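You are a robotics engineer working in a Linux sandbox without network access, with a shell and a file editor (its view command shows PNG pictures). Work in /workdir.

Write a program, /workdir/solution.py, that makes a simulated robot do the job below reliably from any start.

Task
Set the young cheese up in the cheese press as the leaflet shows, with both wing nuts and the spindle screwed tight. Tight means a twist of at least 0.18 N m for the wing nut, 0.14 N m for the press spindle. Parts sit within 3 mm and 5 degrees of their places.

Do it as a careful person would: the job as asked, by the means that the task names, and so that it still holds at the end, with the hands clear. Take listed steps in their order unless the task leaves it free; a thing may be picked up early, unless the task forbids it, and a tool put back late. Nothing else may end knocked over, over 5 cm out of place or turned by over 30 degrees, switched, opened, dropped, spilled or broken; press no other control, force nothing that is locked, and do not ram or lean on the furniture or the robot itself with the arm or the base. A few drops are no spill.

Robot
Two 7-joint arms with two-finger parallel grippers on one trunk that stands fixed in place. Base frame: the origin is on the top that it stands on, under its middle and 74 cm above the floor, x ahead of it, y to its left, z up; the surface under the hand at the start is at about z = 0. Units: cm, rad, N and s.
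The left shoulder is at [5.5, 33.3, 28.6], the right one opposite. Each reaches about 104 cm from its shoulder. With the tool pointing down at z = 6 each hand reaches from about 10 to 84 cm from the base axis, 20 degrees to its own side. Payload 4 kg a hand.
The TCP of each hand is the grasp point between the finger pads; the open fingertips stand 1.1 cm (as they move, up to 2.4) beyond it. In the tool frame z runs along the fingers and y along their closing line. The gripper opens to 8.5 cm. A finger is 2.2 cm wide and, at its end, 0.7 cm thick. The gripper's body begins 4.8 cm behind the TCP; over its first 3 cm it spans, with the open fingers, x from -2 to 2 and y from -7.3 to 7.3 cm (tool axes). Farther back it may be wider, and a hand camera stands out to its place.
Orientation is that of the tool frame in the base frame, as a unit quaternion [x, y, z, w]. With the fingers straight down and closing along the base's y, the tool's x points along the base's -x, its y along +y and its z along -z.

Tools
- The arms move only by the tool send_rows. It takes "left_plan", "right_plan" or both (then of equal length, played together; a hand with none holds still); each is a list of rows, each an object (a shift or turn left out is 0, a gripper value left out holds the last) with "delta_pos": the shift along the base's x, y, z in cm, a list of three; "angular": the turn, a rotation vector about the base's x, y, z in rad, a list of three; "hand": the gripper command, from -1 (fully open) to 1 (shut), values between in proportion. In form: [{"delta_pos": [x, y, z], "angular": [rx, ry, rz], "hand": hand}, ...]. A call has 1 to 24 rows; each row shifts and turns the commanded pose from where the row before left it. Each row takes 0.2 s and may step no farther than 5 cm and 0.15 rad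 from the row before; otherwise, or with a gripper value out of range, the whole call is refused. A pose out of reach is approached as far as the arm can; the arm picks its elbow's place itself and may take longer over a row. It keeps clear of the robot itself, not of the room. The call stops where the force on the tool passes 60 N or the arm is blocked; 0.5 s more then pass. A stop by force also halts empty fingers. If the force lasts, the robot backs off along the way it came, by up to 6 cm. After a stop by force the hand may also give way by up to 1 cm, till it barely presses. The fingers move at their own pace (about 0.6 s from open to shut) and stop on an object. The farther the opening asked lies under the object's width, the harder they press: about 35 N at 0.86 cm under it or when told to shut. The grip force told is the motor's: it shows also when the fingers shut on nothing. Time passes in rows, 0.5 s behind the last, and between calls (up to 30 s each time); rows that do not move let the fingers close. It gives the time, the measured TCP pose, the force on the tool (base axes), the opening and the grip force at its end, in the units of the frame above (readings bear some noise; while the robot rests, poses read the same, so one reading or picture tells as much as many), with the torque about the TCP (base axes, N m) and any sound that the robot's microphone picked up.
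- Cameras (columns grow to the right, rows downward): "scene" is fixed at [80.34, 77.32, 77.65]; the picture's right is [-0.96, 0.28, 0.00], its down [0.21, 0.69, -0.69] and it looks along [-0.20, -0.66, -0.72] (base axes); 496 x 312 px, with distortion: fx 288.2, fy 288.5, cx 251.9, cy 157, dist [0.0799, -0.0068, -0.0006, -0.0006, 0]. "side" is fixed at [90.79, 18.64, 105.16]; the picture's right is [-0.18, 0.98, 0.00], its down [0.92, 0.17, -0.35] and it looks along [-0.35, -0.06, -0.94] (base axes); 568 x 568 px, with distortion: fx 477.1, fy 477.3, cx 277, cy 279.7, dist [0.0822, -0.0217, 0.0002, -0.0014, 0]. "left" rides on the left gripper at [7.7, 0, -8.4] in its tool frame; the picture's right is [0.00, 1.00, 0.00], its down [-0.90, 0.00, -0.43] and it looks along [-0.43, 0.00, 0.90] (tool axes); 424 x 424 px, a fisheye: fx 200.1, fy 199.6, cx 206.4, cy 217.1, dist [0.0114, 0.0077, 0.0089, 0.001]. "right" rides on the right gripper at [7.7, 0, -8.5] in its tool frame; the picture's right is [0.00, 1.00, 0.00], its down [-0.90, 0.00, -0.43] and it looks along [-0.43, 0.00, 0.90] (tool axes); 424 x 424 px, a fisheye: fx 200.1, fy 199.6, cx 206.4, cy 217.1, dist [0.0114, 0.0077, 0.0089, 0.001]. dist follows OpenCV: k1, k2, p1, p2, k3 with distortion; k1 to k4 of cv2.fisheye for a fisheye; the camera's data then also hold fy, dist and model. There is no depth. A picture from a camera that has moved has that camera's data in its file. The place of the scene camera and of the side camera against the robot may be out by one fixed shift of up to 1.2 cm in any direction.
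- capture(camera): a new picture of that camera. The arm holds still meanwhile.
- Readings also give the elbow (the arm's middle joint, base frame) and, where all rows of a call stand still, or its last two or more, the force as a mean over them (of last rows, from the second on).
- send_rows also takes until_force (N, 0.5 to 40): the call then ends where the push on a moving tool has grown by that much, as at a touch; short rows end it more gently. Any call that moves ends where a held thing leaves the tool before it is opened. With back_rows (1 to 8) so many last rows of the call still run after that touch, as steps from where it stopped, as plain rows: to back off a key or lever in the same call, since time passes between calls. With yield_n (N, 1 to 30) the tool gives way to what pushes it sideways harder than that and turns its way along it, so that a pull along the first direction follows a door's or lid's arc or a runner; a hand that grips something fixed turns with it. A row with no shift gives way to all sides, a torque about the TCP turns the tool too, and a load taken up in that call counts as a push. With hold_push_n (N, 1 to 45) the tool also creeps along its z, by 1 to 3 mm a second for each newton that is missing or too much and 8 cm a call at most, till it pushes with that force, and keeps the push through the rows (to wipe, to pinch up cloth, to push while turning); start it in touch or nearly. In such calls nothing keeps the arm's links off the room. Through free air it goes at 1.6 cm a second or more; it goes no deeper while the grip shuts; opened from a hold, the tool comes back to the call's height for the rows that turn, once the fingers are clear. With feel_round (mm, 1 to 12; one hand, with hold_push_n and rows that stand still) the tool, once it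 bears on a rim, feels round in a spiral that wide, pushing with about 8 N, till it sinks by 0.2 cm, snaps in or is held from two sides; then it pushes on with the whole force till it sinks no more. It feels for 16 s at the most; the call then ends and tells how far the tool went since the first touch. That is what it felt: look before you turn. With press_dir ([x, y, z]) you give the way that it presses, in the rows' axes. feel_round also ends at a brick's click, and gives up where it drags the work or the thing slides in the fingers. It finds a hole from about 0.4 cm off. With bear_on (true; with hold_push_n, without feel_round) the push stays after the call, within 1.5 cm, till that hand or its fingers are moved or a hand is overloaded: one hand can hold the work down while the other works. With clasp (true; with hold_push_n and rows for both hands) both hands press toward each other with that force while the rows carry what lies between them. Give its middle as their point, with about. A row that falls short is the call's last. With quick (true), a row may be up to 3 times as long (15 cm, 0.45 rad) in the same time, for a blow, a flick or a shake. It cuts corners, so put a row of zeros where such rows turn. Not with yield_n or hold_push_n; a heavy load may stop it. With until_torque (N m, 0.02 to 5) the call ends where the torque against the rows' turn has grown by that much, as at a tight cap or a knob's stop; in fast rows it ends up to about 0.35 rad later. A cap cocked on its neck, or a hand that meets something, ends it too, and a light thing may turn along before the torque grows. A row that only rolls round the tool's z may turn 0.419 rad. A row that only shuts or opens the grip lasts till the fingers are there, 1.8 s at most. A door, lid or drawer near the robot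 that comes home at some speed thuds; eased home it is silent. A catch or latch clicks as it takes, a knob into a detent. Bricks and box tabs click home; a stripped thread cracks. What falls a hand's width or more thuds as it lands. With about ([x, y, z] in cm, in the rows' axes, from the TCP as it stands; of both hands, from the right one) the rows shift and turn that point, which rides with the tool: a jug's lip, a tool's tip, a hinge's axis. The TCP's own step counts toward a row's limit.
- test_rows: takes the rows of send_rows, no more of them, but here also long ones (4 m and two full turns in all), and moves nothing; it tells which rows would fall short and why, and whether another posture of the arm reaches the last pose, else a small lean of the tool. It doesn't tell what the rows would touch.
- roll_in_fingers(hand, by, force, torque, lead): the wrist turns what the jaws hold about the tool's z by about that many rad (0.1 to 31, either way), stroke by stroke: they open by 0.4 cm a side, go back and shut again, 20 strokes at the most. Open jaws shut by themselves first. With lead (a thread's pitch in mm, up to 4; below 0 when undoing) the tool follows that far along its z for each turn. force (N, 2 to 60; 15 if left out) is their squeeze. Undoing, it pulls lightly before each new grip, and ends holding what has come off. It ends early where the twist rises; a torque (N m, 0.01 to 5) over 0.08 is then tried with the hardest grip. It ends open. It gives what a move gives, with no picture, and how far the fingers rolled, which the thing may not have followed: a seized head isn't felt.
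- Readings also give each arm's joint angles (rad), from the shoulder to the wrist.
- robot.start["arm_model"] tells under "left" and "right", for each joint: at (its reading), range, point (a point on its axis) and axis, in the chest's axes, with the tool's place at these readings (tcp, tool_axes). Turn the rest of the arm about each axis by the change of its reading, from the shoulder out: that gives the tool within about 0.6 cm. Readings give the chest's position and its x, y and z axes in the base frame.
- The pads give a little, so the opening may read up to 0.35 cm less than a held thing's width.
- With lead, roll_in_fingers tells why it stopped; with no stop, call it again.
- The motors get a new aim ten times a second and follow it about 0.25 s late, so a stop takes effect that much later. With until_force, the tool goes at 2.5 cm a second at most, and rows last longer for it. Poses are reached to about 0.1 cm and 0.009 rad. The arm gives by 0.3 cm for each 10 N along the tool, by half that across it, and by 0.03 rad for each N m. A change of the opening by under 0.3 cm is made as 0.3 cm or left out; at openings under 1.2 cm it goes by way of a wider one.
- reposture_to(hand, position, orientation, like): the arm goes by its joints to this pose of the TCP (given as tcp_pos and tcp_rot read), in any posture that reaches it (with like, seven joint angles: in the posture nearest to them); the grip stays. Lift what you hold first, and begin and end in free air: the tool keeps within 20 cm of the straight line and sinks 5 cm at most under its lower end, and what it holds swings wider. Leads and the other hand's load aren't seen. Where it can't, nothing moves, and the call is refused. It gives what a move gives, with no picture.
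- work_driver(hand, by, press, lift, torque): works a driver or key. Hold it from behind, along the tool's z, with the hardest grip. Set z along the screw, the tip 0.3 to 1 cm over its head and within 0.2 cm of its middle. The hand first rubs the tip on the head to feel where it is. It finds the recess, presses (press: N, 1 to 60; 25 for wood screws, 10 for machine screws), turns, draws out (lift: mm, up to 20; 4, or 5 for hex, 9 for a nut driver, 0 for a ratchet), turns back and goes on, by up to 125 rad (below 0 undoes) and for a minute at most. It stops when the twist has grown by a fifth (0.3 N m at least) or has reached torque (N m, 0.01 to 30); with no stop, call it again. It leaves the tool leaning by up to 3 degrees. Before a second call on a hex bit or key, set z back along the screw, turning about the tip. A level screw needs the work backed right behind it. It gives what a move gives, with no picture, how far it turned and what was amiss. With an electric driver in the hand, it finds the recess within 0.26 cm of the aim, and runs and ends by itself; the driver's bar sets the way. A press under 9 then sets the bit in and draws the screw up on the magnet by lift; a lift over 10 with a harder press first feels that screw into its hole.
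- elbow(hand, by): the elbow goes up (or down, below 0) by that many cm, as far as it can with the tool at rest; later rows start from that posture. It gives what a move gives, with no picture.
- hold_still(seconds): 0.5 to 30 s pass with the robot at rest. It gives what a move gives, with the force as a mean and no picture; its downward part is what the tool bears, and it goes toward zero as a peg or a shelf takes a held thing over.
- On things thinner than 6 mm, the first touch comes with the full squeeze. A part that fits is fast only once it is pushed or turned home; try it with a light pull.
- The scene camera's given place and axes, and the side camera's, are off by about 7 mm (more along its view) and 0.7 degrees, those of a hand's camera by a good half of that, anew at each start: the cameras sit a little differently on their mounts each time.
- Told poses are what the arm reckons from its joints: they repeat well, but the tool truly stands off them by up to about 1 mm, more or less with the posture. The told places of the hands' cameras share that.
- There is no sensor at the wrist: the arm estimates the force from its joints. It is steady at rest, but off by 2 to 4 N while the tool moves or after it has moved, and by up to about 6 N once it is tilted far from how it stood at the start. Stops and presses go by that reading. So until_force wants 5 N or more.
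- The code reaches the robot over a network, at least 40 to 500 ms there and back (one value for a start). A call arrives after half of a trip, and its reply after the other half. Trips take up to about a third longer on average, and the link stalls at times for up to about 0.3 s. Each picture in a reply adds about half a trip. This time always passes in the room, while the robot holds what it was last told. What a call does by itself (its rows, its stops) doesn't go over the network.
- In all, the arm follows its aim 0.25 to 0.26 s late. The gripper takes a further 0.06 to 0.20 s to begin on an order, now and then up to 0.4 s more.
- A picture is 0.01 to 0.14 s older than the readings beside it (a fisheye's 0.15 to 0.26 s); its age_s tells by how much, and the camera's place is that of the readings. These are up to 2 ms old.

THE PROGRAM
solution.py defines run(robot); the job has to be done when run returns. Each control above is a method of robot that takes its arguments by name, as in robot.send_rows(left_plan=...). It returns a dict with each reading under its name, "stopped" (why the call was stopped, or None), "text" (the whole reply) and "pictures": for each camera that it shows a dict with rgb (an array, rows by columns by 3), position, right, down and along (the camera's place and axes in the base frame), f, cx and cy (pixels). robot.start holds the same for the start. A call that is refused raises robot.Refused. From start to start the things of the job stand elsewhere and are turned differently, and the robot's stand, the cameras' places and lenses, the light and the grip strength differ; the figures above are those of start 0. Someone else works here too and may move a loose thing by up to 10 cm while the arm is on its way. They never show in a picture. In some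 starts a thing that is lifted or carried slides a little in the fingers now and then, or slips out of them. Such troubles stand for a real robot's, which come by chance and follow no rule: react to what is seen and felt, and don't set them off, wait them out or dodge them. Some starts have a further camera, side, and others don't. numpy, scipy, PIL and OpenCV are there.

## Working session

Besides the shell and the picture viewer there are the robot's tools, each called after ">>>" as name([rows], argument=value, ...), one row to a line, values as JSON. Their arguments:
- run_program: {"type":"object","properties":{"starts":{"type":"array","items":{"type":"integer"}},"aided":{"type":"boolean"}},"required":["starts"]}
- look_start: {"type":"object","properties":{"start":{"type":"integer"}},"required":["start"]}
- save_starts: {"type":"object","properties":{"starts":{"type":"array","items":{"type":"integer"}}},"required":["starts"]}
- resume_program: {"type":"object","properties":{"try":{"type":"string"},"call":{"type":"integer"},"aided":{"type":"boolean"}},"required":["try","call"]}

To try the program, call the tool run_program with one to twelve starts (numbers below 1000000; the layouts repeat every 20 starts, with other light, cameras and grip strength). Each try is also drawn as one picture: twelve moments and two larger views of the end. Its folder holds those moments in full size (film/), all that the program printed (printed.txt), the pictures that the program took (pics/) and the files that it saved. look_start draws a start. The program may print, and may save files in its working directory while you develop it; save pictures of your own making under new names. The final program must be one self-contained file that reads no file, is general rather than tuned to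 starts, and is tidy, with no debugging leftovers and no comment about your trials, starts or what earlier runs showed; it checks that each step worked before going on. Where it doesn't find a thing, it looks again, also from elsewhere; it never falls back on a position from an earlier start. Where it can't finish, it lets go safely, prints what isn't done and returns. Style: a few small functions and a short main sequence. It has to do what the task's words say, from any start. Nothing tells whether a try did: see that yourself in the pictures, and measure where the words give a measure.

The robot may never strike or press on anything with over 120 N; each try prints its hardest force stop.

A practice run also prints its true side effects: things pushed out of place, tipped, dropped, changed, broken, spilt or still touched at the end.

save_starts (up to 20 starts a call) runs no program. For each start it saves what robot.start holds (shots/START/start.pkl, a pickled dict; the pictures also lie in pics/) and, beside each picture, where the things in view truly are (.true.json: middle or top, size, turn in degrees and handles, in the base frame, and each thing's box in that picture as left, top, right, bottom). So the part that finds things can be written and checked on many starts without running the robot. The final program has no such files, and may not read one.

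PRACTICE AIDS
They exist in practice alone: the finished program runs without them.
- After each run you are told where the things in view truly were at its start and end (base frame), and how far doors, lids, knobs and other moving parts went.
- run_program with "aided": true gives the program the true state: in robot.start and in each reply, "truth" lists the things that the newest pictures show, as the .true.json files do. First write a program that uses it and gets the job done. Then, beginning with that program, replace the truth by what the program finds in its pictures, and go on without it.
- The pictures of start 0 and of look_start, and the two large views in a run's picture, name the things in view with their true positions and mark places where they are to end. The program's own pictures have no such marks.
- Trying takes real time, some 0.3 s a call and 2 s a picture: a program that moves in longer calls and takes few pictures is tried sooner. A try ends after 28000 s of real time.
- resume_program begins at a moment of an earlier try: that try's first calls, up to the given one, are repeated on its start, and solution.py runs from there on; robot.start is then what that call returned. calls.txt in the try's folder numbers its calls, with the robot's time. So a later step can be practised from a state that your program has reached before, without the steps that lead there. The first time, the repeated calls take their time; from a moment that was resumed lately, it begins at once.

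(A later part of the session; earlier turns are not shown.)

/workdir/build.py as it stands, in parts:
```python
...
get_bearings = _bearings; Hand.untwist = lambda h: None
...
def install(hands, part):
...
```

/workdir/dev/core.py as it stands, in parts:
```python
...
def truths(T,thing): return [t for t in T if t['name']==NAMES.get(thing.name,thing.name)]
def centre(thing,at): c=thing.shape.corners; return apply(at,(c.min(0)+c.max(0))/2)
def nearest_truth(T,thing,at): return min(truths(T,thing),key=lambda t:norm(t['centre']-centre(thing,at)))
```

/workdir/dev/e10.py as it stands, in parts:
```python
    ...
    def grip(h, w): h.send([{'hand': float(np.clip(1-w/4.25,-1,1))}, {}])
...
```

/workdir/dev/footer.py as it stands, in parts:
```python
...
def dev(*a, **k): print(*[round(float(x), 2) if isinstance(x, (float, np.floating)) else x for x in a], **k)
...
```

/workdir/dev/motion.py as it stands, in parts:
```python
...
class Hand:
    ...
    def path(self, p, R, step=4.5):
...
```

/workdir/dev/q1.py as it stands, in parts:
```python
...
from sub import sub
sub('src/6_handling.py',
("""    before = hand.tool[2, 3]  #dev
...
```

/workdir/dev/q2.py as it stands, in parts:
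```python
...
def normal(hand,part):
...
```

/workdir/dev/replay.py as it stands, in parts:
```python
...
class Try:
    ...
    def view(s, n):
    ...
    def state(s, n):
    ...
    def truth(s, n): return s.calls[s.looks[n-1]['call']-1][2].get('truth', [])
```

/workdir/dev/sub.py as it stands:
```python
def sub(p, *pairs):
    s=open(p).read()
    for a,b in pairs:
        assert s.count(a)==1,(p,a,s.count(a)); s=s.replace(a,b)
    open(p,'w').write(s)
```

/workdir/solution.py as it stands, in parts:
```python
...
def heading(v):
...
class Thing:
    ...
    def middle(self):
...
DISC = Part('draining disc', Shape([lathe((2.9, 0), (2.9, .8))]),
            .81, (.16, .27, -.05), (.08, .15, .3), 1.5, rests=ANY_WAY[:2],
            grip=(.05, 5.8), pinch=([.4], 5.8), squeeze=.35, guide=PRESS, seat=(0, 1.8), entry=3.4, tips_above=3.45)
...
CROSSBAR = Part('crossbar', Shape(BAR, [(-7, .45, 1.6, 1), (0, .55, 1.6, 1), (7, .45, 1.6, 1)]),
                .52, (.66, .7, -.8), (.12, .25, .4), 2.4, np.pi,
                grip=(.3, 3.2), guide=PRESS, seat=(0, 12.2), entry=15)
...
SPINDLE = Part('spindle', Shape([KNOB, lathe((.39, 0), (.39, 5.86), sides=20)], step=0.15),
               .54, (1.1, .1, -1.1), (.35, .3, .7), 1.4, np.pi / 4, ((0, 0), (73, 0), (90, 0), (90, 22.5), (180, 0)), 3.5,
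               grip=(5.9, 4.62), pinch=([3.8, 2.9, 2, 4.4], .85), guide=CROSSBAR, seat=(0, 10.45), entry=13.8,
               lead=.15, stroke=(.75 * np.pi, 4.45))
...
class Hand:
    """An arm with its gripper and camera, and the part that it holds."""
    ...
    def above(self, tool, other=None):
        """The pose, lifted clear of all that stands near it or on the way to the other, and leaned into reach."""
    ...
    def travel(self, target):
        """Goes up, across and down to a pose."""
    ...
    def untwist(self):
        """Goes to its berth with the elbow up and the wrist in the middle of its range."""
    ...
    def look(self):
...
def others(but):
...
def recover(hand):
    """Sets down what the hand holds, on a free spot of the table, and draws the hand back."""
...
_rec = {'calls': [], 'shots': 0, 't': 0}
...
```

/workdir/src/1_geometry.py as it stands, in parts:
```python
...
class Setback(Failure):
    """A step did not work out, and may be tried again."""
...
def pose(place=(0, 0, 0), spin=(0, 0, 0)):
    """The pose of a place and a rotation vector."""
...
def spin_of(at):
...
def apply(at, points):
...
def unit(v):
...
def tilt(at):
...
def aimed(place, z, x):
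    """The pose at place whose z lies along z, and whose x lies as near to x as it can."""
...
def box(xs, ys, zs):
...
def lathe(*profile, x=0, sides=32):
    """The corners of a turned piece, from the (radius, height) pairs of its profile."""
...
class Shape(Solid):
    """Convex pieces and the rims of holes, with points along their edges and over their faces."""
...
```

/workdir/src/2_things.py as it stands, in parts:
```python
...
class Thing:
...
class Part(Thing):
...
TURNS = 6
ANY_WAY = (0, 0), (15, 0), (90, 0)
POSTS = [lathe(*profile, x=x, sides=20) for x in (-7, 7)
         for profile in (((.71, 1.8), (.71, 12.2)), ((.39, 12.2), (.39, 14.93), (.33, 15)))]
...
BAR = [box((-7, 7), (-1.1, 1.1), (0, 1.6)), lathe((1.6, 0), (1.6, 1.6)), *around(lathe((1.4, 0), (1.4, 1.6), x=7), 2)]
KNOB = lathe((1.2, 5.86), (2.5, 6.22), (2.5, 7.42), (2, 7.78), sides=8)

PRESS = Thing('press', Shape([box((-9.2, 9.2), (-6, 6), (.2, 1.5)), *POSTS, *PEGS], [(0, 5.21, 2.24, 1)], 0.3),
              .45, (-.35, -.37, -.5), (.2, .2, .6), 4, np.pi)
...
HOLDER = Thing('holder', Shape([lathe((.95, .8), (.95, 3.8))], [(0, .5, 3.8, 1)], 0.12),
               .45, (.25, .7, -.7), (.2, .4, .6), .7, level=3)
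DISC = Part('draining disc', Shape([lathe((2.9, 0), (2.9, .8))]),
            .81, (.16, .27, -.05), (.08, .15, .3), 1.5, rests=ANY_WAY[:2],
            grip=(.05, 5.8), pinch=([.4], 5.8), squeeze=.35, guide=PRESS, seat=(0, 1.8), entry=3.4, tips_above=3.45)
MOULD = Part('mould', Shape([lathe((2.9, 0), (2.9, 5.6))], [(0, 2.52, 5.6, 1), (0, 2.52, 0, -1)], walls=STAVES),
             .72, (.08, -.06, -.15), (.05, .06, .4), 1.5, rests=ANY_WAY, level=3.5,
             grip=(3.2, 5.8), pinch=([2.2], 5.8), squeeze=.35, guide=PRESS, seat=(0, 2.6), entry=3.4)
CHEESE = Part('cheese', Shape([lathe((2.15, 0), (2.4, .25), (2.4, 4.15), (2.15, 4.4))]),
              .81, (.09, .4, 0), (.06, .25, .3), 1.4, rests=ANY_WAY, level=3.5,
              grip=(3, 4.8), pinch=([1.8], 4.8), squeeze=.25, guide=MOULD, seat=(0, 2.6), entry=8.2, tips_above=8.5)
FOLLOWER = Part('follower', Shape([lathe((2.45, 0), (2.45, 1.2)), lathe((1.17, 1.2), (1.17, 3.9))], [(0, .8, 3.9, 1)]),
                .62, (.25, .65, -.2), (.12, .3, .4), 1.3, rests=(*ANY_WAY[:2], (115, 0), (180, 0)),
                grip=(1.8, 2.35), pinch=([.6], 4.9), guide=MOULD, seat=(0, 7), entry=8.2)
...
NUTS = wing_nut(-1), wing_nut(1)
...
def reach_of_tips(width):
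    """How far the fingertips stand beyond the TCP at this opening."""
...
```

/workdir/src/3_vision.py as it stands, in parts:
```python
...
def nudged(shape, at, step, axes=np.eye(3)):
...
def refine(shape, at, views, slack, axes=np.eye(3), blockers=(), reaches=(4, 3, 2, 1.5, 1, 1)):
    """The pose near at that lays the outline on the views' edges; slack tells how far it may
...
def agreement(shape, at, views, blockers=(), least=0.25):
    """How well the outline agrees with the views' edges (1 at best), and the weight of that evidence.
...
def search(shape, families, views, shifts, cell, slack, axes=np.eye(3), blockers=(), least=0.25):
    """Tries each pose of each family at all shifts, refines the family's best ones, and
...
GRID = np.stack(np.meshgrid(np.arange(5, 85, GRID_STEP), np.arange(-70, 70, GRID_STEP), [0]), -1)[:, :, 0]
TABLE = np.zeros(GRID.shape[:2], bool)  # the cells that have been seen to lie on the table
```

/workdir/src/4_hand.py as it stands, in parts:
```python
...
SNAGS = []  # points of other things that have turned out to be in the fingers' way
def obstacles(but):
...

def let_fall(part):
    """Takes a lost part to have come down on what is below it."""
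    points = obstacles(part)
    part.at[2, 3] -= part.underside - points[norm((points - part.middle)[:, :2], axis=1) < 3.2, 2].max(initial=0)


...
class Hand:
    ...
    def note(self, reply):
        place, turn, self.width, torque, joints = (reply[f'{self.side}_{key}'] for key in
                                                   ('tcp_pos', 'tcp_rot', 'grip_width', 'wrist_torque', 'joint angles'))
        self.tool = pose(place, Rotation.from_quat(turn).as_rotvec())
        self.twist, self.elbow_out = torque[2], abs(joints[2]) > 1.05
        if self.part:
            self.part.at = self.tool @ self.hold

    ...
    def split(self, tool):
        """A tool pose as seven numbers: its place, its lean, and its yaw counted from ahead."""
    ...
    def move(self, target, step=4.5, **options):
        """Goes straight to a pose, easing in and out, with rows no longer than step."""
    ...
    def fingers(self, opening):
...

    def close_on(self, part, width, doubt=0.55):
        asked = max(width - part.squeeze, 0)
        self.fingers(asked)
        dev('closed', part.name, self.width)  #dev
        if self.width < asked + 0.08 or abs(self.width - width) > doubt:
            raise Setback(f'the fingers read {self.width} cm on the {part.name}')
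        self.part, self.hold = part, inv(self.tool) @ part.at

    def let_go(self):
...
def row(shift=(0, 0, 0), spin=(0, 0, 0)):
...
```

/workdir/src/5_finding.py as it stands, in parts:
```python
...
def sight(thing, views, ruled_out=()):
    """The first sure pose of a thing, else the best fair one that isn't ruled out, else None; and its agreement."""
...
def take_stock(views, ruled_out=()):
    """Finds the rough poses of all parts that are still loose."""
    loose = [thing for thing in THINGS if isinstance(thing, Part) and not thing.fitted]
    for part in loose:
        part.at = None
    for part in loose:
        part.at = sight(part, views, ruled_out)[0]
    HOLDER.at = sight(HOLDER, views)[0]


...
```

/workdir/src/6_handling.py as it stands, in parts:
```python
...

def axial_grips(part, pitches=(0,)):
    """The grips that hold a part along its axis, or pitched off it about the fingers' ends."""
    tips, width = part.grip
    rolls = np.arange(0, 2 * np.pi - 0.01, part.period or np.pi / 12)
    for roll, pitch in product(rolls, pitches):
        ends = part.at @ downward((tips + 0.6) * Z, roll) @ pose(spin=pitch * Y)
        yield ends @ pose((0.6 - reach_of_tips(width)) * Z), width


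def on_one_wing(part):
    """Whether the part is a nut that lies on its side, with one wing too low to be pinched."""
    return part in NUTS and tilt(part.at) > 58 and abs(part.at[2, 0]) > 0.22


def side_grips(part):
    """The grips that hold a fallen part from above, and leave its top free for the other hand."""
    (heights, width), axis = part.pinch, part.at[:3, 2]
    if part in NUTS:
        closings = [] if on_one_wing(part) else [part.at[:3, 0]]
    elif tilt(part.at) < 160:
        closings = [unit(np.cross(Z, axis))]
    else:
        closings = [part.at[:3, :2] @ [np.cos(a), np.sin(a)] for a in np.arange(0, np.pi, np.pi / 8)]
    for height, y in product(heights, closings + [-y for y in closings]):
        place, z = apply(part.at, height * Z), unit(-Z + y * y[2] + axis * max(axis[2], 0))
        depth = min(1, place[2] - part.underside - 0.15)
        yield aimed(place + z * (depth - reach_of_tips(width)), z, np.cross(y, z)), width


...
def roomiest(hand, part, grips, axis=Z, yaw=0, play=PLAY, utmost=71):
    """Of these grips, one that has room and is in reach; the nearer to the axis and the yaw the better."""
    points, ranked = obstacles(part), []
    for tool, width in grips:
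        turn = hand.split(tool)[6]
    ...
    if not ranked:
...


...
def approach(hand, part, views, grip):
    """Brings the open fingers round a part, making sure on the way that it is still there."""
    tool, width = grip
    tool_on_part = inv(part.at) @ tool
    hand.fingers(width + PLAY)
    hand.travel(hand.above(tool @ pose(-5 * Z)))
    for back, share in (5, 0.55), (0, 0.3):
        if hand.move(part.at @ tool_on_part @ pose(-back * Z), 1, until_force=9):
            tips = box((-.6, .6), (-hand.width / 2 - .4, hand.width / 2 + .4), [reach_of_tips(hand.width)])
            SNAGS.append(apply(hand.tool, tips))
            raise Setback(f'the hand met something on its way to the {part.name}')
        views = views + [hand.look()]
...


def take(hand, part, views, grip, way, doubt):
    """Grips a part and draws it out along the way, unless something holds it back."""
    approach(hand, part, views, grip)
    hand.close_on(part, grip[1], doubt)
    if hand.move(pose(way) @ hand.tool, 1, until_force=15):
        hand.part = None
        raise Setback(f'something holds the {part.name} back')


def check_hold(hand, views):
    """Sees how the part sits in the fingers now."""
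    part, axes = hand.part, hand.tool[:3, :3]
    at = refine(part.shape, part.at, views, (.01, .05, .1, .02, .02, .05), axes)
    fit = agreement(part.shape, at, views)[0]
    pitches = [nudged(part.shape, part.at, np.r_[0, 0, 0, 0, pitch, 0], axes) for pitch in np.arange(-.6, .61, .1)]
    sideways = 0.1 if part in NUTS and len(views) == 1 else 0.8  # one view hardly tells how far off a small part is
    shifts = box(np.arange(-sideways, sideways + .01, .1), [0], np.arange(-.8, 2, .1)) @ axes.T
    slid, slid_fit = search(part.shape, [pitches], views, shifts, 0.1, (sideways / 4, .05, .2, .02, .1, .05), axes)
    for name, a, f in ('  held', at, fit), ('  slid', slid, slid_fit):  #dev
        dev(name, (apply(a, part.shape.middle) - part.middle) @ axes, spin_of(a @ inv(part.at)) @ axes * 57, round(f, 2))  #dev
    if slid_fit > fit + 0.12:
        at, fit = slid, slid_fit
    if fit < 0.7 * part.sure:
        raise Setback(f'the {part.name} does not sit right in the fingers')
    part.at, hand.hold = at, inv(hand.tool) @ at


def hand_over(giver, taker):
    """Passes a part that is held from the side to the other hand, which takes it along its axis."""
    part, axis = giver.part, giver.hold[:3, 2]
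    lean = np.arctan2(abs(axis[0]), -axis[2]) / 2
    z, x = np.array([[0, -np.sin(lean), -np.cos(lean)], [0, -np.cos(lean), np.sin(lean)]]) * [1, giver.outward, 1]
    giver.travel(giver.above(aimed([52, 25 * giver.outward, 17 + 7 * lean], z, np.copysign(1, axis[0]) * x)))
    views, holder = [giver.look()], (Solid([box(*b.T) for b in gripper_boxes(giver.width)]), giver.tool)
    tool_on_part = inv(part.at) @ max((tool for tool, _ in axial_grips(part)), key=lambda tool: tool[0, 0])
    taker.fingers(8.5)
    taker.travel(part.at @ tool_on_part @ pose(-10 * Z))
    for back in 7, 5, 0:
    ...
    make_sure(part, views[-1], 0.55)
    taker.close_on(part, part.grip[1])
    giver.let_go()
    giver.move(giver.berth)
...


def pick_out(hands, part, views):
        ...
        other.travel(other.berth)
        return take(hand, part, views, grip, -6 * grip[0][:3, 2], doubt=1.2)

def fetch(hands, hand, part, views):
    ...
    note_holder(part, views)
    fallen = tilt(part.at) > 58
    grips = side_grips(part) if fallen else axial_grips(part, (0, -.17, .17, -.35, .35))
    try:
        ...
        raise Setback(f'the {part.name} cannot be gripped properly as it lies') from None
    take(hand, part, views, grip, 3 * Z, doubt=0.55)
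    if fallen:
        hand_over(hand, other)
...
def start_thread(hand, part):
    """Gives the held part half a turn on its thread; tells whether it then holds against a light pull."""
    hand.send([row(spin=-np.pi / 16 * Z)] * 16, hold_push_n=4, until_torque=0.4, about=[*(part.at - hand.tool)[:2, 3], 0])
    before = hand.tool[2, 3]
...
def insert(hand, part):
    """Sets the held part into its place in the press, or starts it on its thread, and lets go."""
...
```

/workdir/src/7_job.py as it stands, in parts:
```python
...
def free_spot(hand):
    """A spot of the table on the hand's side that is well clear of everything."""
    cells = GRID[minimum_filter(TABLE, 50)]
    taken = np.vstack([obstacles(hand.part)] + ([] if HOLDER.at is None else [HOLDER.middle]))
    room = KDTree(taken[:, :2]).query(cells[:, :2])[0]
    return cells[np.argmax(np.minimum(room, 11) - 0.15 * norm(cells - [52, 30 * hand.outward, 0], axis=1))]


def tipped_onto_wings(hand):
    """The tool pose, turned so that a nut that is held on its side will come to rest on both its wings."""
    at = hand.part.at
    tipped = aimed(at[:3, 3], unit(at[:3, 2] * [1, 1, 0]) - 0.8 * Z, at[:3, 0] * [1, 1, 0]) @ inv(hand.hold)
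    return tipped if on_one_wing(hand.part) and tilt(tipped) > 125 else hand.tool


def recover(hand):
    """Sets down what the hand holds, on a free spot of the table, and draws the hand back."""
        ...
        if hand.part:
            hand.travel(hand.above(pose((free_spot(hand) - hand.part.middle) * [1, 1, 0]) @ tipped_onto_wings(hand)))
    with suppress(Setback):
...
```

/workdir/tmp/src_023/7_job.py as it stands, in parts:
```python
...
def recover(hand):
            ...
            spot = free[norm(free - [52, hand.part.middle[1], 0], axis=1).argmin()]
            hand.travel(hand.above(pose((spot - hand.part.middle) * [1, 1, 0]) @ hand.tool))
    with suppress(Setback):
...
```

```bash
cd /workdir; export OMP_NUM_THREADS=1; cp -r src tmp/src_ctx6; python3 - <<'E'
import sys; sys.path.insert(0,'dev')
from sub import sub
sub('src/2_things.py',
("ANY_WAY = (0, 0), (15, 0), (90, 0)\n","UPRIGHT = (0, 0), (15, 0), (35, 0)  # flat, or leaning on a board or on the press\n"),
("1.5, rests=ANY_WAY[:2],","1.5, rests=UPRIGHT,"),
("1.5, rests=ANY_WAY, level=3.5,","1.5, rests=(*UPRIGHT, (90, 0)), level=3.5,"),
("1.4, rests=ANY_WAY, level=3.5,","1.4, rests=(*UPRIGHT, (90, 0)), level=3.5,"),
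("rests=(*ANY_WAY[:2], (115, 0)","rests=(*UPRIGHT, (115, 0)"),
("KNOB = lathe(","SLAB = Shape([box((-13, 13), (-14.8, 14.8), (0, .8))], step=0.6)\nSLAB_TOP = box(np.linspace(-13, 13, 53), np.linspace(-14.8, 14.8, 60), [.6])  # a fingertip may graze it\nKNOB = lathe("),
("DISC = Part(","BOARDS = (Thing('dark board', SLAB, .6, (.47, .4, -.82), (.15, .2, .4), 7, np.pi, level=.8),\n          Thing('light board', SLAB, .6, (.1, .15, .08), (.06, .1, .3), 7, np.pi, level=.8))\nDISC = Part("),
)
sub('src/4_hand.py',
("def let_fall(part):",'''def boards_beside(part):
    """Points on the boards' tops near a part, if it lies lower than they are."""
    tops = [apply(board.at, SLAB_TOP) for board in BOARDS if board.at is not None and part.underside < 0.5]
    tops = np.reshape(tops, (-1, 3))
    return tops[norm(tops - part.middle, axis=1) < 7]


def let_fall(part):'''),
("""        place, turn, self.width, torque, joints = (reply[f'{self.side}_{key}'] for key in
                                                   ('tcp_pos', 'tcp_rot', 'grip_width', 'wrist_torque', 'joint angles'))
""","""        keys = 'tcp_pos', 'tcp_rot', 'grip_width', 'finger_force', 'wrist_torque', 'joint angles'
        place, turn, self.width, self.grip_force, torque, joints = (reply[f'{self.side}_{key}'] for key in keys)
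"""),
('''    def close_on(self, part, width, doubt=0.55):
        asked = max(width - part.squeeze, 0)
        self.fingers(asked)
        dev('closed', part.name, self.width)  #dev
        if self.width < asked + 0.08 or abs(self.width - width) > doubt:
            raise Setback(f'the fingers read {self.width} cm on the {part.name}')
        self.part, self.hold = part, inv(self.tool) @ part.at
''','''    def fingertips(self):
        reach, half = reach_of_tips(self.width), self.width / 2 + 0.4
        return apply(self.tool, box((-.6, .6), (-half, half), [reach]))

    def close_on(self, part, width, doubt=(-0.55, 0.55)):
        """Grips a part; tells whether the fingers stop as near to its width as they should."""
        asked = max(width - part.squeeze, 0)
        self.fingers(asked)
        dev('closed', part.name, self.width, self.grip_force)  #dev
        if self.width > asked + 0.08 and doubt[0] < self.width - width < doubt[1]:
            self.part, self.hold = part, inv(self.tool) @ part.at
        return self.part is part
'''))
sub('src/5_finding.py',
('''    """Finds the rough poses of all parts that are still loose."""''','''    """Finds the rough poses of all parts that are still loose, and of the holder and the boards."""'''),
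("    HOLDER.at = sight(HOLDER, views)[0]\n","    for fixture in HOLDER, *BOARDS:\n        fixture.at = sight(fixture, views)[0]\n"))
sub('src/6_handling.py',
('''def on_one_wing(part):
    """Whether the part is a nut that lies on its side, with one wing too low to be pinched."""
    return part in NUTS and tilt(part.at) > 58 and abs(part.at[2, 0]) > 0.22


''',''),
('''    if part in NUTS:
        closings = [] if on_one_wing(part) else [part.at[:3, 0]]
''','''    if part in NUTS:
        closings = [unit(part.at[:3, 0] * [1, 1, 0])] if abs(part.at[2, 0]) < 0.5 else []
'''),
("unit(-Z + y * y[2] + axis * max(axis[2], 0))","unit(-Z + axis * max(axis[2], 0))"),
("place[2] - part.underside - 0.15)","place[2] - part.underside - 0.08)"),
("    points, ranked = obstacles(part), []\n","    points, ranked = np.vstack([obstacles(part), boards_beside(part)]), []\n"),
('''    tool, width = grip
    tool_on_part = inv(part.at) @ tool
''','''    (tool, width), seen = grip, copy(part)
'''),
('''        if hand.move(part.at @ tool_on_part @ pose(-back * Z), 1, until_force=9):
            tips = box((-.6, .6), (-hand.width / 2 - .4, hand.width / 2 + .4), [reach_of_tips(hand.width)])
            SNAGS.append(apply(hand.tool, tips))
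''','''        correction = pose(part.middle - seen.middle) if fallen(seen) else part.at @ inv(seen.at)
        if hand.move(correction @ tool @ pose(-back * Z), 1, until_force=9):
            SNAGS.append(hand.fingertips())
'''),
('''def take(hand, part, views, grip, way, doubt):
    """Grips a part and draws it out along the way, unless something holds it back."""
    approach(hand, part, views, grip)
    hand.close_on(part, grip[1], doubt)
    if hand.move(pose(way) @ hand.tool, 1, until_force=15):
        hand.part = None
        raise Setback(f'something holds the {part.name} back')
''','''def take(hand, part, views, grip, way, **doubt):
    """Grips a part and draws it out along the way; if it does not come, the next grip will be another."""
    approach(hand, part, views, grip)
    lying, tips = part.at, hand.fingertips()
    gripped = hand.close_on(part, grip[1], **doubt)
    if not gripped or hand.move(pose(way) @ hand.tool, 1, until_force=15) or hand.grip_force < 1:
        hand.part, part.at = None, lying
        SNAGS.append(tips)
        raise Setback(f'the fingers did not get the {part.name} off its place')
'''),
('''    sideways = 0.1 if''','''    rolls = [part.at @ pose(spin=roll * Z) for roll in np.arange(-.6, .61, .04)]
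    sideways = 0.1 if'''),
("search(part.shape, [pitches], views, shifts, 0.1, (sideways / 4, .05, .2, .02, .1, .05), axes)","search(part.shape, [pitches, rolls], views, shifts, 0.1, (sideways / 4, .05, .2, .02, .1, .05), axes)"),
('''    tool_on_part = inv(part.at) @ max((tool for tool, _ in axial_grips(part)), key=lambda tool: tool[0, 0])
''','''    tool = max((tool for tool, _ in axial_grips(part)), key=lambda tool: tool[0, 0])
    tool_on_part = inv(part.at) @ (aimed(tool[:3, 3], tool[:3, 2], X) if part in NUTS else tool)
'''),
("    taker.close_on(part, part.grip[1])\n","    if not taker.close_on(part, part.grip[1]):\n        raise Setback(f'the {taker.side} hand missed the {part.name}')\n"),
("doubt=1.2)","doubt=(-9, 1.2))"),
('''    fallen = tilt(part.at) > 58
    grips = side_grips(part) if fallen else''','''    from_the_side = fallen(part)
    grips = side_grips(part) if from_the_side else'''),
("3 * Z, doubt=0.55)\n    if fallen:","3 * Z)\n    if from_the_side:"),
("def axial_grips(",'def fallen(part):\n    return tilt(part.at) > 58\n\n\ndef axial_grips('),
("[row(spin=-np.pi / 16 * Z)] * 16","[row(spin=-np.pi / 22 * Z)] * 22"),
)
sub('src/7_job.py',
('''    cells = GRID[minimum_filter(TABLE, 50)]
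    taken = np.vstack([obstacles(hand.part)] + ([] if HOLDER.at is None else [HOLDER.middle]))
    room = KDTree(taken[:, :2]).query(cells[:, :2])[0]
    return cells[np.argmax(np.minimum(room, 11) - 0.15 * norm(cells - [52, 30 * hand.outward, 0], axis=1))]
''','''    def room(points, enough):
        return np.minimum(KDTree(np.vstack(points)[:, :2]).query(cells[:, :2])[0], enough)

    cells = GRID[minimum_filter(TABLE, 50)]
    edges = [apply(thing.at, thing.shape.points) for thing in (PRESS, HOLDER, *BOARDS) if thing.at is not None]
    detour = norm(cells - [52, 30 * hand.outward, 0], axis=1)
    return cells[np.argmax(room([obstacles(hand.part)], 11) + room(edges, 7) - 0.15 * detour)]
'''),
('''def tipped_onto_wings(hand):
    """The tool pose, turned so that a nut that is held on its side will come to rest on both its wings."""
    at = hand.part.at
    tipped = aimed(at[:3, 3], unit(at[:3, 2] * [1, 1, 0]) - 0.8 * Z, at[:3, 0] * [1, 1, 0]) @ inv(hand.hold)
    return tipped if on_one_wing(hand.part) and tilt(tipped) > 125 else hand.tool


''',''),
("@ tipped_onto_wings(hand)))","@ hand.tool))"),
)
E
python3 build.py; grep -n "closings" -A3 src/6_handling.py | head -30
```

```text
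1291 lines
24:        closings = [unit(part.at[:3, 0] * [1, 1, 0])] if abs(part.at[2, 0]) < 0.5 else []
25-    elif tilt(part.at) < 160:
26:        closings = [unit(np.cross(Z, axis))]
27-    else:
28:        closings = [part.at[:3, :2] @ [np.cos(a), np.sin(a)] for a in np.arange(0, np.pi, np.pi / 8)]
29:    for height, y in product(heights, closings + [-y for y in closings]):
30-        place, z = apply(part.at, height * Z), unit(-Z + axis * max(axis[2], 0))
31-        depth = min(1, place[2] - part.underside - 0.08)
32-        yield aimed(place + z * (depth - reach_of_tips(width)), z, np.cross(y, z)), width
```

```bash
cd /workdir; export OMP_NUM_THREADS=1; python3 - <<'E'
import sys; sys.path.insert(0,'dev')
from sub import sub
sub('src/6_handling.py',
("    rolls = [part.at @ pose(spin=roll * Z) for roll in np.arange(-.6, .61, .04)]\n","    rolls = [part.at @ pose(spin=roll * Z) for roll in np.arange(-.6, .61, .04) if abs(roll) < part.period / 2 + .01]\n"))
E
cat > dev/r4.py <<'E'
"""replay check_hold at given shots"""
import sys; sys.path.insert(0,'dev')
from replay import *
for a in sys.argv[1:]:
    r,n=a.split(':'); T=Try(r); h=T.state(int(n)); t0=time.time()
    try: check_hold(h,[T.view(int(n))]); print(a,'ok',time.time()-t0)
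    except Setback as e: print(a,e)
E
python3 dev/r4.py 027_start60:88 027_start71:152 027_start61:75 027_start63:32
cat > dev/r5.py <<'E'
import sys; sys.path.insert(0,'dev')
from replay import *
T=Try('027_start66'); T.state(64); t0=time.time(); at,fit=sight(FOLLOWER,[T.view(n) for n in (62,63,64)]); print(centre(FOLLOWER,at),tilt(at),fit,time.time()-t0)
T=Try('027_start74'); T.state(19); views=[T.view(n) for n in (1,2,3,4,5,6,7,8,9,10,11,14,15,16)]; t0=time.time(); take_stock(views); print(time.time()-t0,[b.middle for b in BOARDS])
for h in T.hands.values(): h.part=NUTS[0]; print(free_spot(h))
E
python3 dev/r5.py | tail -22
```

```text
  held [0.   0.01 0.02] [-0.19 -0.07  1.88] 0.24
  slid [-0.42  0.07  0.48] [ 0.54 -0.59  6.9 ] 0.57
027_start60:88 ok 0.14236831665039062
  held [0.   0.01 0.34] [-0.3   0.1  -2.15] 0.2
  slid [-0.09 -0.06  0.6 ] [ -2.46  -1.53 -24.62] 0.46
027_start71:152 ok 0.0796656608581543
  held [0.   0.01 0.19] [ 0.24 -1.15 -0.15] 0.18
  slid [-0.5   0.01  0.72] [-0.52 -1.01  5.7 ] 0.55
027_start61:75 ok 0.11812520027160645
  held [ 0.   -0.06  0.06] [-0.58  0.6   0.18] 0.18
  slid [-0.14 -0.08  1.69] [-1.85 34.25  3.08] 0.45
027_start63:32 the draining disc does not sit right in the fingers
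  guess follower [ 48.5  -16.02   1.6 ] 43 0.69
[ 49.78 -16.34   3.04] 42.541995119960625 0.6874926902683482 0.710202693939209
  guess crossbar [64.72 33.3   0.77] 3 0.68
  guess draining disc [ 61.54 -24.63   1.63] 5 0.94
  guess cheese [ 44.07 -24.11   0.85] 1 0.91
  guess follower [ 48.5  -40.16   0.84] 1 0.84
  guess spindle [52.8  43.26  3.18] 89 0.64
  guess mould [ 38.02 -36.41   0.52] 12 0.82
  guess wing nut [51.67 30.91  0.93] 4 0.44
  guess wing nut [45.49 28.45  3.37] 164 0.2
  guess wing nut [47.79  9.39  0.18] 1 0.47
  guess holder [45.46 28.37  0.  ] 0 0.59
  guess dark board [ 54.05 -30.58  -0.  ] 0 0.95
  guess light board [53.96 28.36 -0.  ] 0 0.82
20.70750093460083 [array([ 54.05, -30.58,   0.41]), array([53.96, 28.36,  0.41])]
[54.   25.55  0.  ]
[ 56.8  -50.75   0.  ]
```

```bash
cd /workdir; export OMP_NUM_THREADS=1; python3 - <<'E'
import sys,re
p='src/6_handling.py'; s=open(p).read()
a=s.index('def check_hold'); b=s.index('def hand_over')
s=s[:a]+'''def check_hold(hand, views):
    """Sees how the part sits in the fingers now: as it was, turned about its axis, or swung and slid."""
    part, axes = hand.part, hand.tool[:3, :3]
    sideways = 0.1 if part in NUTS and len(views) == 1 else 0.8  # one view hardly tells how far off a small part is
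    firm, loose = (.01, .05, .1, .02, .02, .05), (sideways / 4, .05, .2, .02, .1, .05)
    angles = np.arange(-15, 16) * 0.04
    rolls = [part.at @ pose(spin=angle * Z) for angle in angles if abs(angle) <= part.period / 2]
    pitches = [nudged(part.shape, part.at, np.r_[0, 0, 0, 0, 2.5 * angle, 0], axes) for angle in angles[9:-9]]
    slides = box(np.arange(-sideways, sideways + .01, .1), [0], np.arange(-.8, 2, .1)) @ axes.T
    at = refine(part.shape, part.at, views, firm, axes)
    fit = agreement(part.shape, at, views)[0]
    dev('  held', (apply(at, part.shape.middle) - part.middle) @ axes, spin_of(at @ inv(part.at)) @ axes * 57, round(fit, 2))  #dev
    for family, shifts, slack in (rolls, np.zeros((1, 3)), firm), (pitches, slides, loose):
        other, other_fit = search(part.shape, [family], views, shifts, 0.1, slack, axes)
        if other_fit > fit + 0.12:
            at, fit = other, other_fit
            dev('  slid', (apply(at, part.shape.middle) - part.middle) @ axes, spin_of(at @ inv(part.at)) @ axes * 57, round(fit, 2))  #dev
    if fit < 0.7 * part.sure:
        raise Setback(f'the {part.name} does not sit right in the fingers')
    part.at, hand.hold = at, inv(hand.tool) @ at


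'''+s[b:]
s=s.replace('''    angles = np.arange(-15, 16) * 0.04
    rolls = [part.at @ pose(spin=angle * Z) for angle in angles if abs(angle) <= part.period / 2]
    pitches = [nudged(part.shape, part.at, np.r_[0, 0, 0, 0, 2.5 * angle, 0], axes) for angle in angles[9:-9]]
''','''    rolls = [part.at @ pose(spin=roll * Z) for roll in np.arange(-15, 16) / 25 if abs(roll) <= part.period / 2]
    pitches = [nudged(part.shape, part.at, np.r_[0, 0, 0, 0, pitch, 0], axes) for pitch in np.arange(-6, 7) / 10]
''')
open(p,'w').write(s)
E
python3 dev/r4.py 027_start60:88 027_start71:152 027_start61:75 027_start63:32
cat > dev/r6.py <<'E'
"""check_hold on all in-hand shots: error against truth"""
import sys; sys.path.insert(0,'dev')
from replay import *
import core, collections
res=collections.defaultdict(list); last=[]
core.dev=lambda *a,**k:last.append(a)
for r in sys.argv[1:]:
    T=Try(r)
    for n,l in enumerate(T.looks,1):
        if l['part'] is None: continue
        h=T.state(n); part=h.part
        if tilt(part.at)>30: continue
        last.clear()
        try: check_hold(h,[T.view(n)])
        except Setback: print(r,n,part.name,'rejected'); continue
        if not truths(T.truth(n),part): continue
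        e=(centre(part,part.at)-nearest_truth(T.truth(n),part,part.at)['centre'])@h.tool[:3,:3]; res[part.name].append(e)
        if len(last)>1: print(r,n,part.name,e,last[0][3],[a[1:] for a in last[1:]])
for k,v in res.items(): print(k,len(v),np.mean(v,0),np.std(v,0),np.abs(v).max(0))
E
python3 dev/r6.py $(ls runs | grep -E "^02[57]") | sed 's/np.float64//g; s/array//g'
```

```text
  held [0.   0.01 0.02] [-0.19 -0.07  1.88] 0.24
  slid [-0.01  0.08  0.07] [ 0.71 -0.06  6.69] 0.65
027_start60:88 ok 0.12765717506408691
  held [0.   0.01 0.34] [-0.3   0.1  -2.15] 0.2
027_start71:152 the wing nut does not sit right in the fingers
  held [0.   0.01 0.19] [ 0.24 -1.15 -0.15] 0.18
  slid [0.01 0.   0.19] [ 0.61 -0.98  6.29] 0.59
027_start61:75 ok 0.11754179000854492
  held [ 0.   -0.06  0.06] [-0.58  0.6   0.18] 0.18
  slid [-0.14 -0.08  1.69] [-1.85 34.25  3.08] 0.45
027_start63:32 the draining disc does not sit right in the fingers
025_start41 89 wing nut rejected
025_start41 90 wing nut [-0.5   0.09  0.57] 0.17 [(([0.  , 0.06, 0.09]), ([ 2.77, -0.63, 17.11]), (0.38))]
025_start43 100 wing nut [ 0.08  0.06 -0.1 ] 0.22 [(([-0.  ,  0.  ,  0.05]), ([ 0.55, -0.15, 12.8 ]), (0.54))]
025_start43 101 wing nut [ 0.09  0.05 -0.07] 0.24 [(([-0.  , -0.01, -0.01]), ([ 1.89, -0.25, 12.45]), (0.53))]
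025_start44 78 wing nut [-0.07  0.06  0.11] 0.26 [(([-0.  ,  0.05,  0.06]), ([ 0.37,  0.05, 15.  ]), (0.4))]
025_start44 79 wing nut [-0.06 -0.03  0.12] 0.31 [(([-0.  , -0.05,  0.07]), ([-1.51,  0.43, 13.29]), (0.46))]
025_start9 54 follower [-0.12  0.04  0.22] 0.34 [(([-0.3 ,  0.06,  1.47]), ([0.72, 0.16, 0.07]), (0.63))]
027_start60 88 crossbar [-0.06  0.09 -0.08] 0.24 [(([-0.01,  0.08,  0.07]), ([ 0.71, -0.06,  6.69]), (0.65))]
027_start61 75 crossbar [-0.07 -0.    0.16] 0.18 [(([0.01, 0.  , 0.19]), ([ 0.61, -0.98,  6.29]), (0.59))]
027_start63 32 draining disc rejected
027_start63 41 draining disc rejected
027_start63 50 draining disc rejected
027_start63 67 draining disc rejected
027_start63 76 draining disc rejected
027_start63 85 draining disc rejected
027_start63 94 draining disc rejected
027_start63 111 draining disc rejected
027_start63 120 draining disc rejected
027_start63 129 draining disc rejected
027_start63 138 draining disc rejected
027_start63 155 draining disc rejected
027_start63 164 draining disc rejected
027_start65 225 wing nut [-0.17 -0.1   0.19] 0.32 [(([-0.1 , -0.05,  0.29]), ([-0.12,  6.64, -0.48]), (0.47))]
027_start71 152 wing nut rejected
027_start79 43 draining disc rejected
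027_start79 52 draining disc rejected
027_start79 61 draining disc rejected
027_start79 78 draining disc rejected
027_start79 87 draining disc rejected
027_start79 96 draining disc rejected
027_start79 105 draining disc rejected
027_start79 122 draining disc rejected
027_start79 131 draining disc rejected
027_start79 140 draining disc rejected
027_start79 149 draining disc rejected
027_start79 166 draining disc rejected
027_start79 175 draining disc rejected
draining disc 36 [ 0.   -0.01  0.01] [0.06 0.05 0.08] [0.15 0.12 0.23]
mould 34 [-0.01 -0.02  0.03] [0.07 0.04 0.13] [0.14 0.09 0.33]
cheese 36 [ 0. -0. -0.] [0.06 0.04 0.05] [0.13 0.11 0.12]
follower 36 [-0.02 -0.01 -0.05] [0.06 0.05 0.08] [0.16 0.12 0.23]
crossbar 38 [-0.02  0.02 -0.01] [0.07 0.06 0.1 ] [0.13 0.15 0.2 ]
wing nut 65 [-0.02 -0.03 -0.02] [0.11 0.1  0.15] [0.5  0.19 0.57]
spindle 26 [-0.02 -0.01  0.01] [0.1  0.08 0.09] [0.35 0.17 0.21]
```

```bash
cd /workdir
cat > dev/drop2.py <<'E'

# ---- practice only: drop parts again and again, near board edges and the press, and pick them up
class Dropped(Exception): pass
_chance = []
def insert(hand, part):
    rng = _chance[0]
    check_hold(hand, [hand.look()])
    if _chance[1] <= 0:
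        recover(hand); raise Dropped
    board = min((b for b in BOARDS if b.at is not None), key=lambda b: -b.middle[1] * hand.outward)
    for _ in range(200):
        u = rng.uniform()
        if u < 0.6:
            spot = apply(board.at, board.shape.points[rng.integers(len(board.shape.points))]) + rng.normal(size=3) * 1.5
        else:
            a = heading(hand.tool[:3, 3] - PRESS.at[:3, 3]) + rng.normal() * 0.4
            spot = PRESS.at[:3, 3] + rng.uniform(8, 18) * np.array([np.cos(a), np.sin(a), 0])
        if 43 < spot[0] < 62 and abs(spot[1]) < 40 and all(norm((t.middle - spot)[:2]) > 7 for t in others(part)): break
    hand.travel(hand.above(pose((spot - part.middle) * [1, 1, 0]) @ hand.tool))
    hand.part = None
    with suppress(Setback): hand.fingers(hand.width + 2)
    let_fall(part)
    raise Dropped
def _run(robot):
    hands = [Hand(robot, 'left'), Hand(robot, 'right')]
    for hand in hands: hand.untwist()
    get_bearings(hands)
    rng = np.random.default_rng(int(abs(hands[0].mount[0, 3]) * 1e6)); _chance[:] = [rng, 0]
    for part, drops in (NUTS[0], 4), ((DISC, DISC, FOLLOWER, SPINDLE, CROSSBAR)[rng.integers(5)], 2):
        for k in range(drops, -1, -1):
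            _chance[1] = k
            if len(_rec['calls']) > 750: return
            try: install(hands, part)
            except Dropped: print('PICKED', part.name)
            except Failure as f: print('Gave up', f); break
E
python3 build.py dev/drop2.py; tail -5 solution.py
```

```text
1328 lines
            _chance[1] = k
            if len(_rec['calls']) > 750: return
            try: install(hands, part)
            except Dropped: print('PICKED', part.name)
            except Failure as f: print('Gave up', f); break
```

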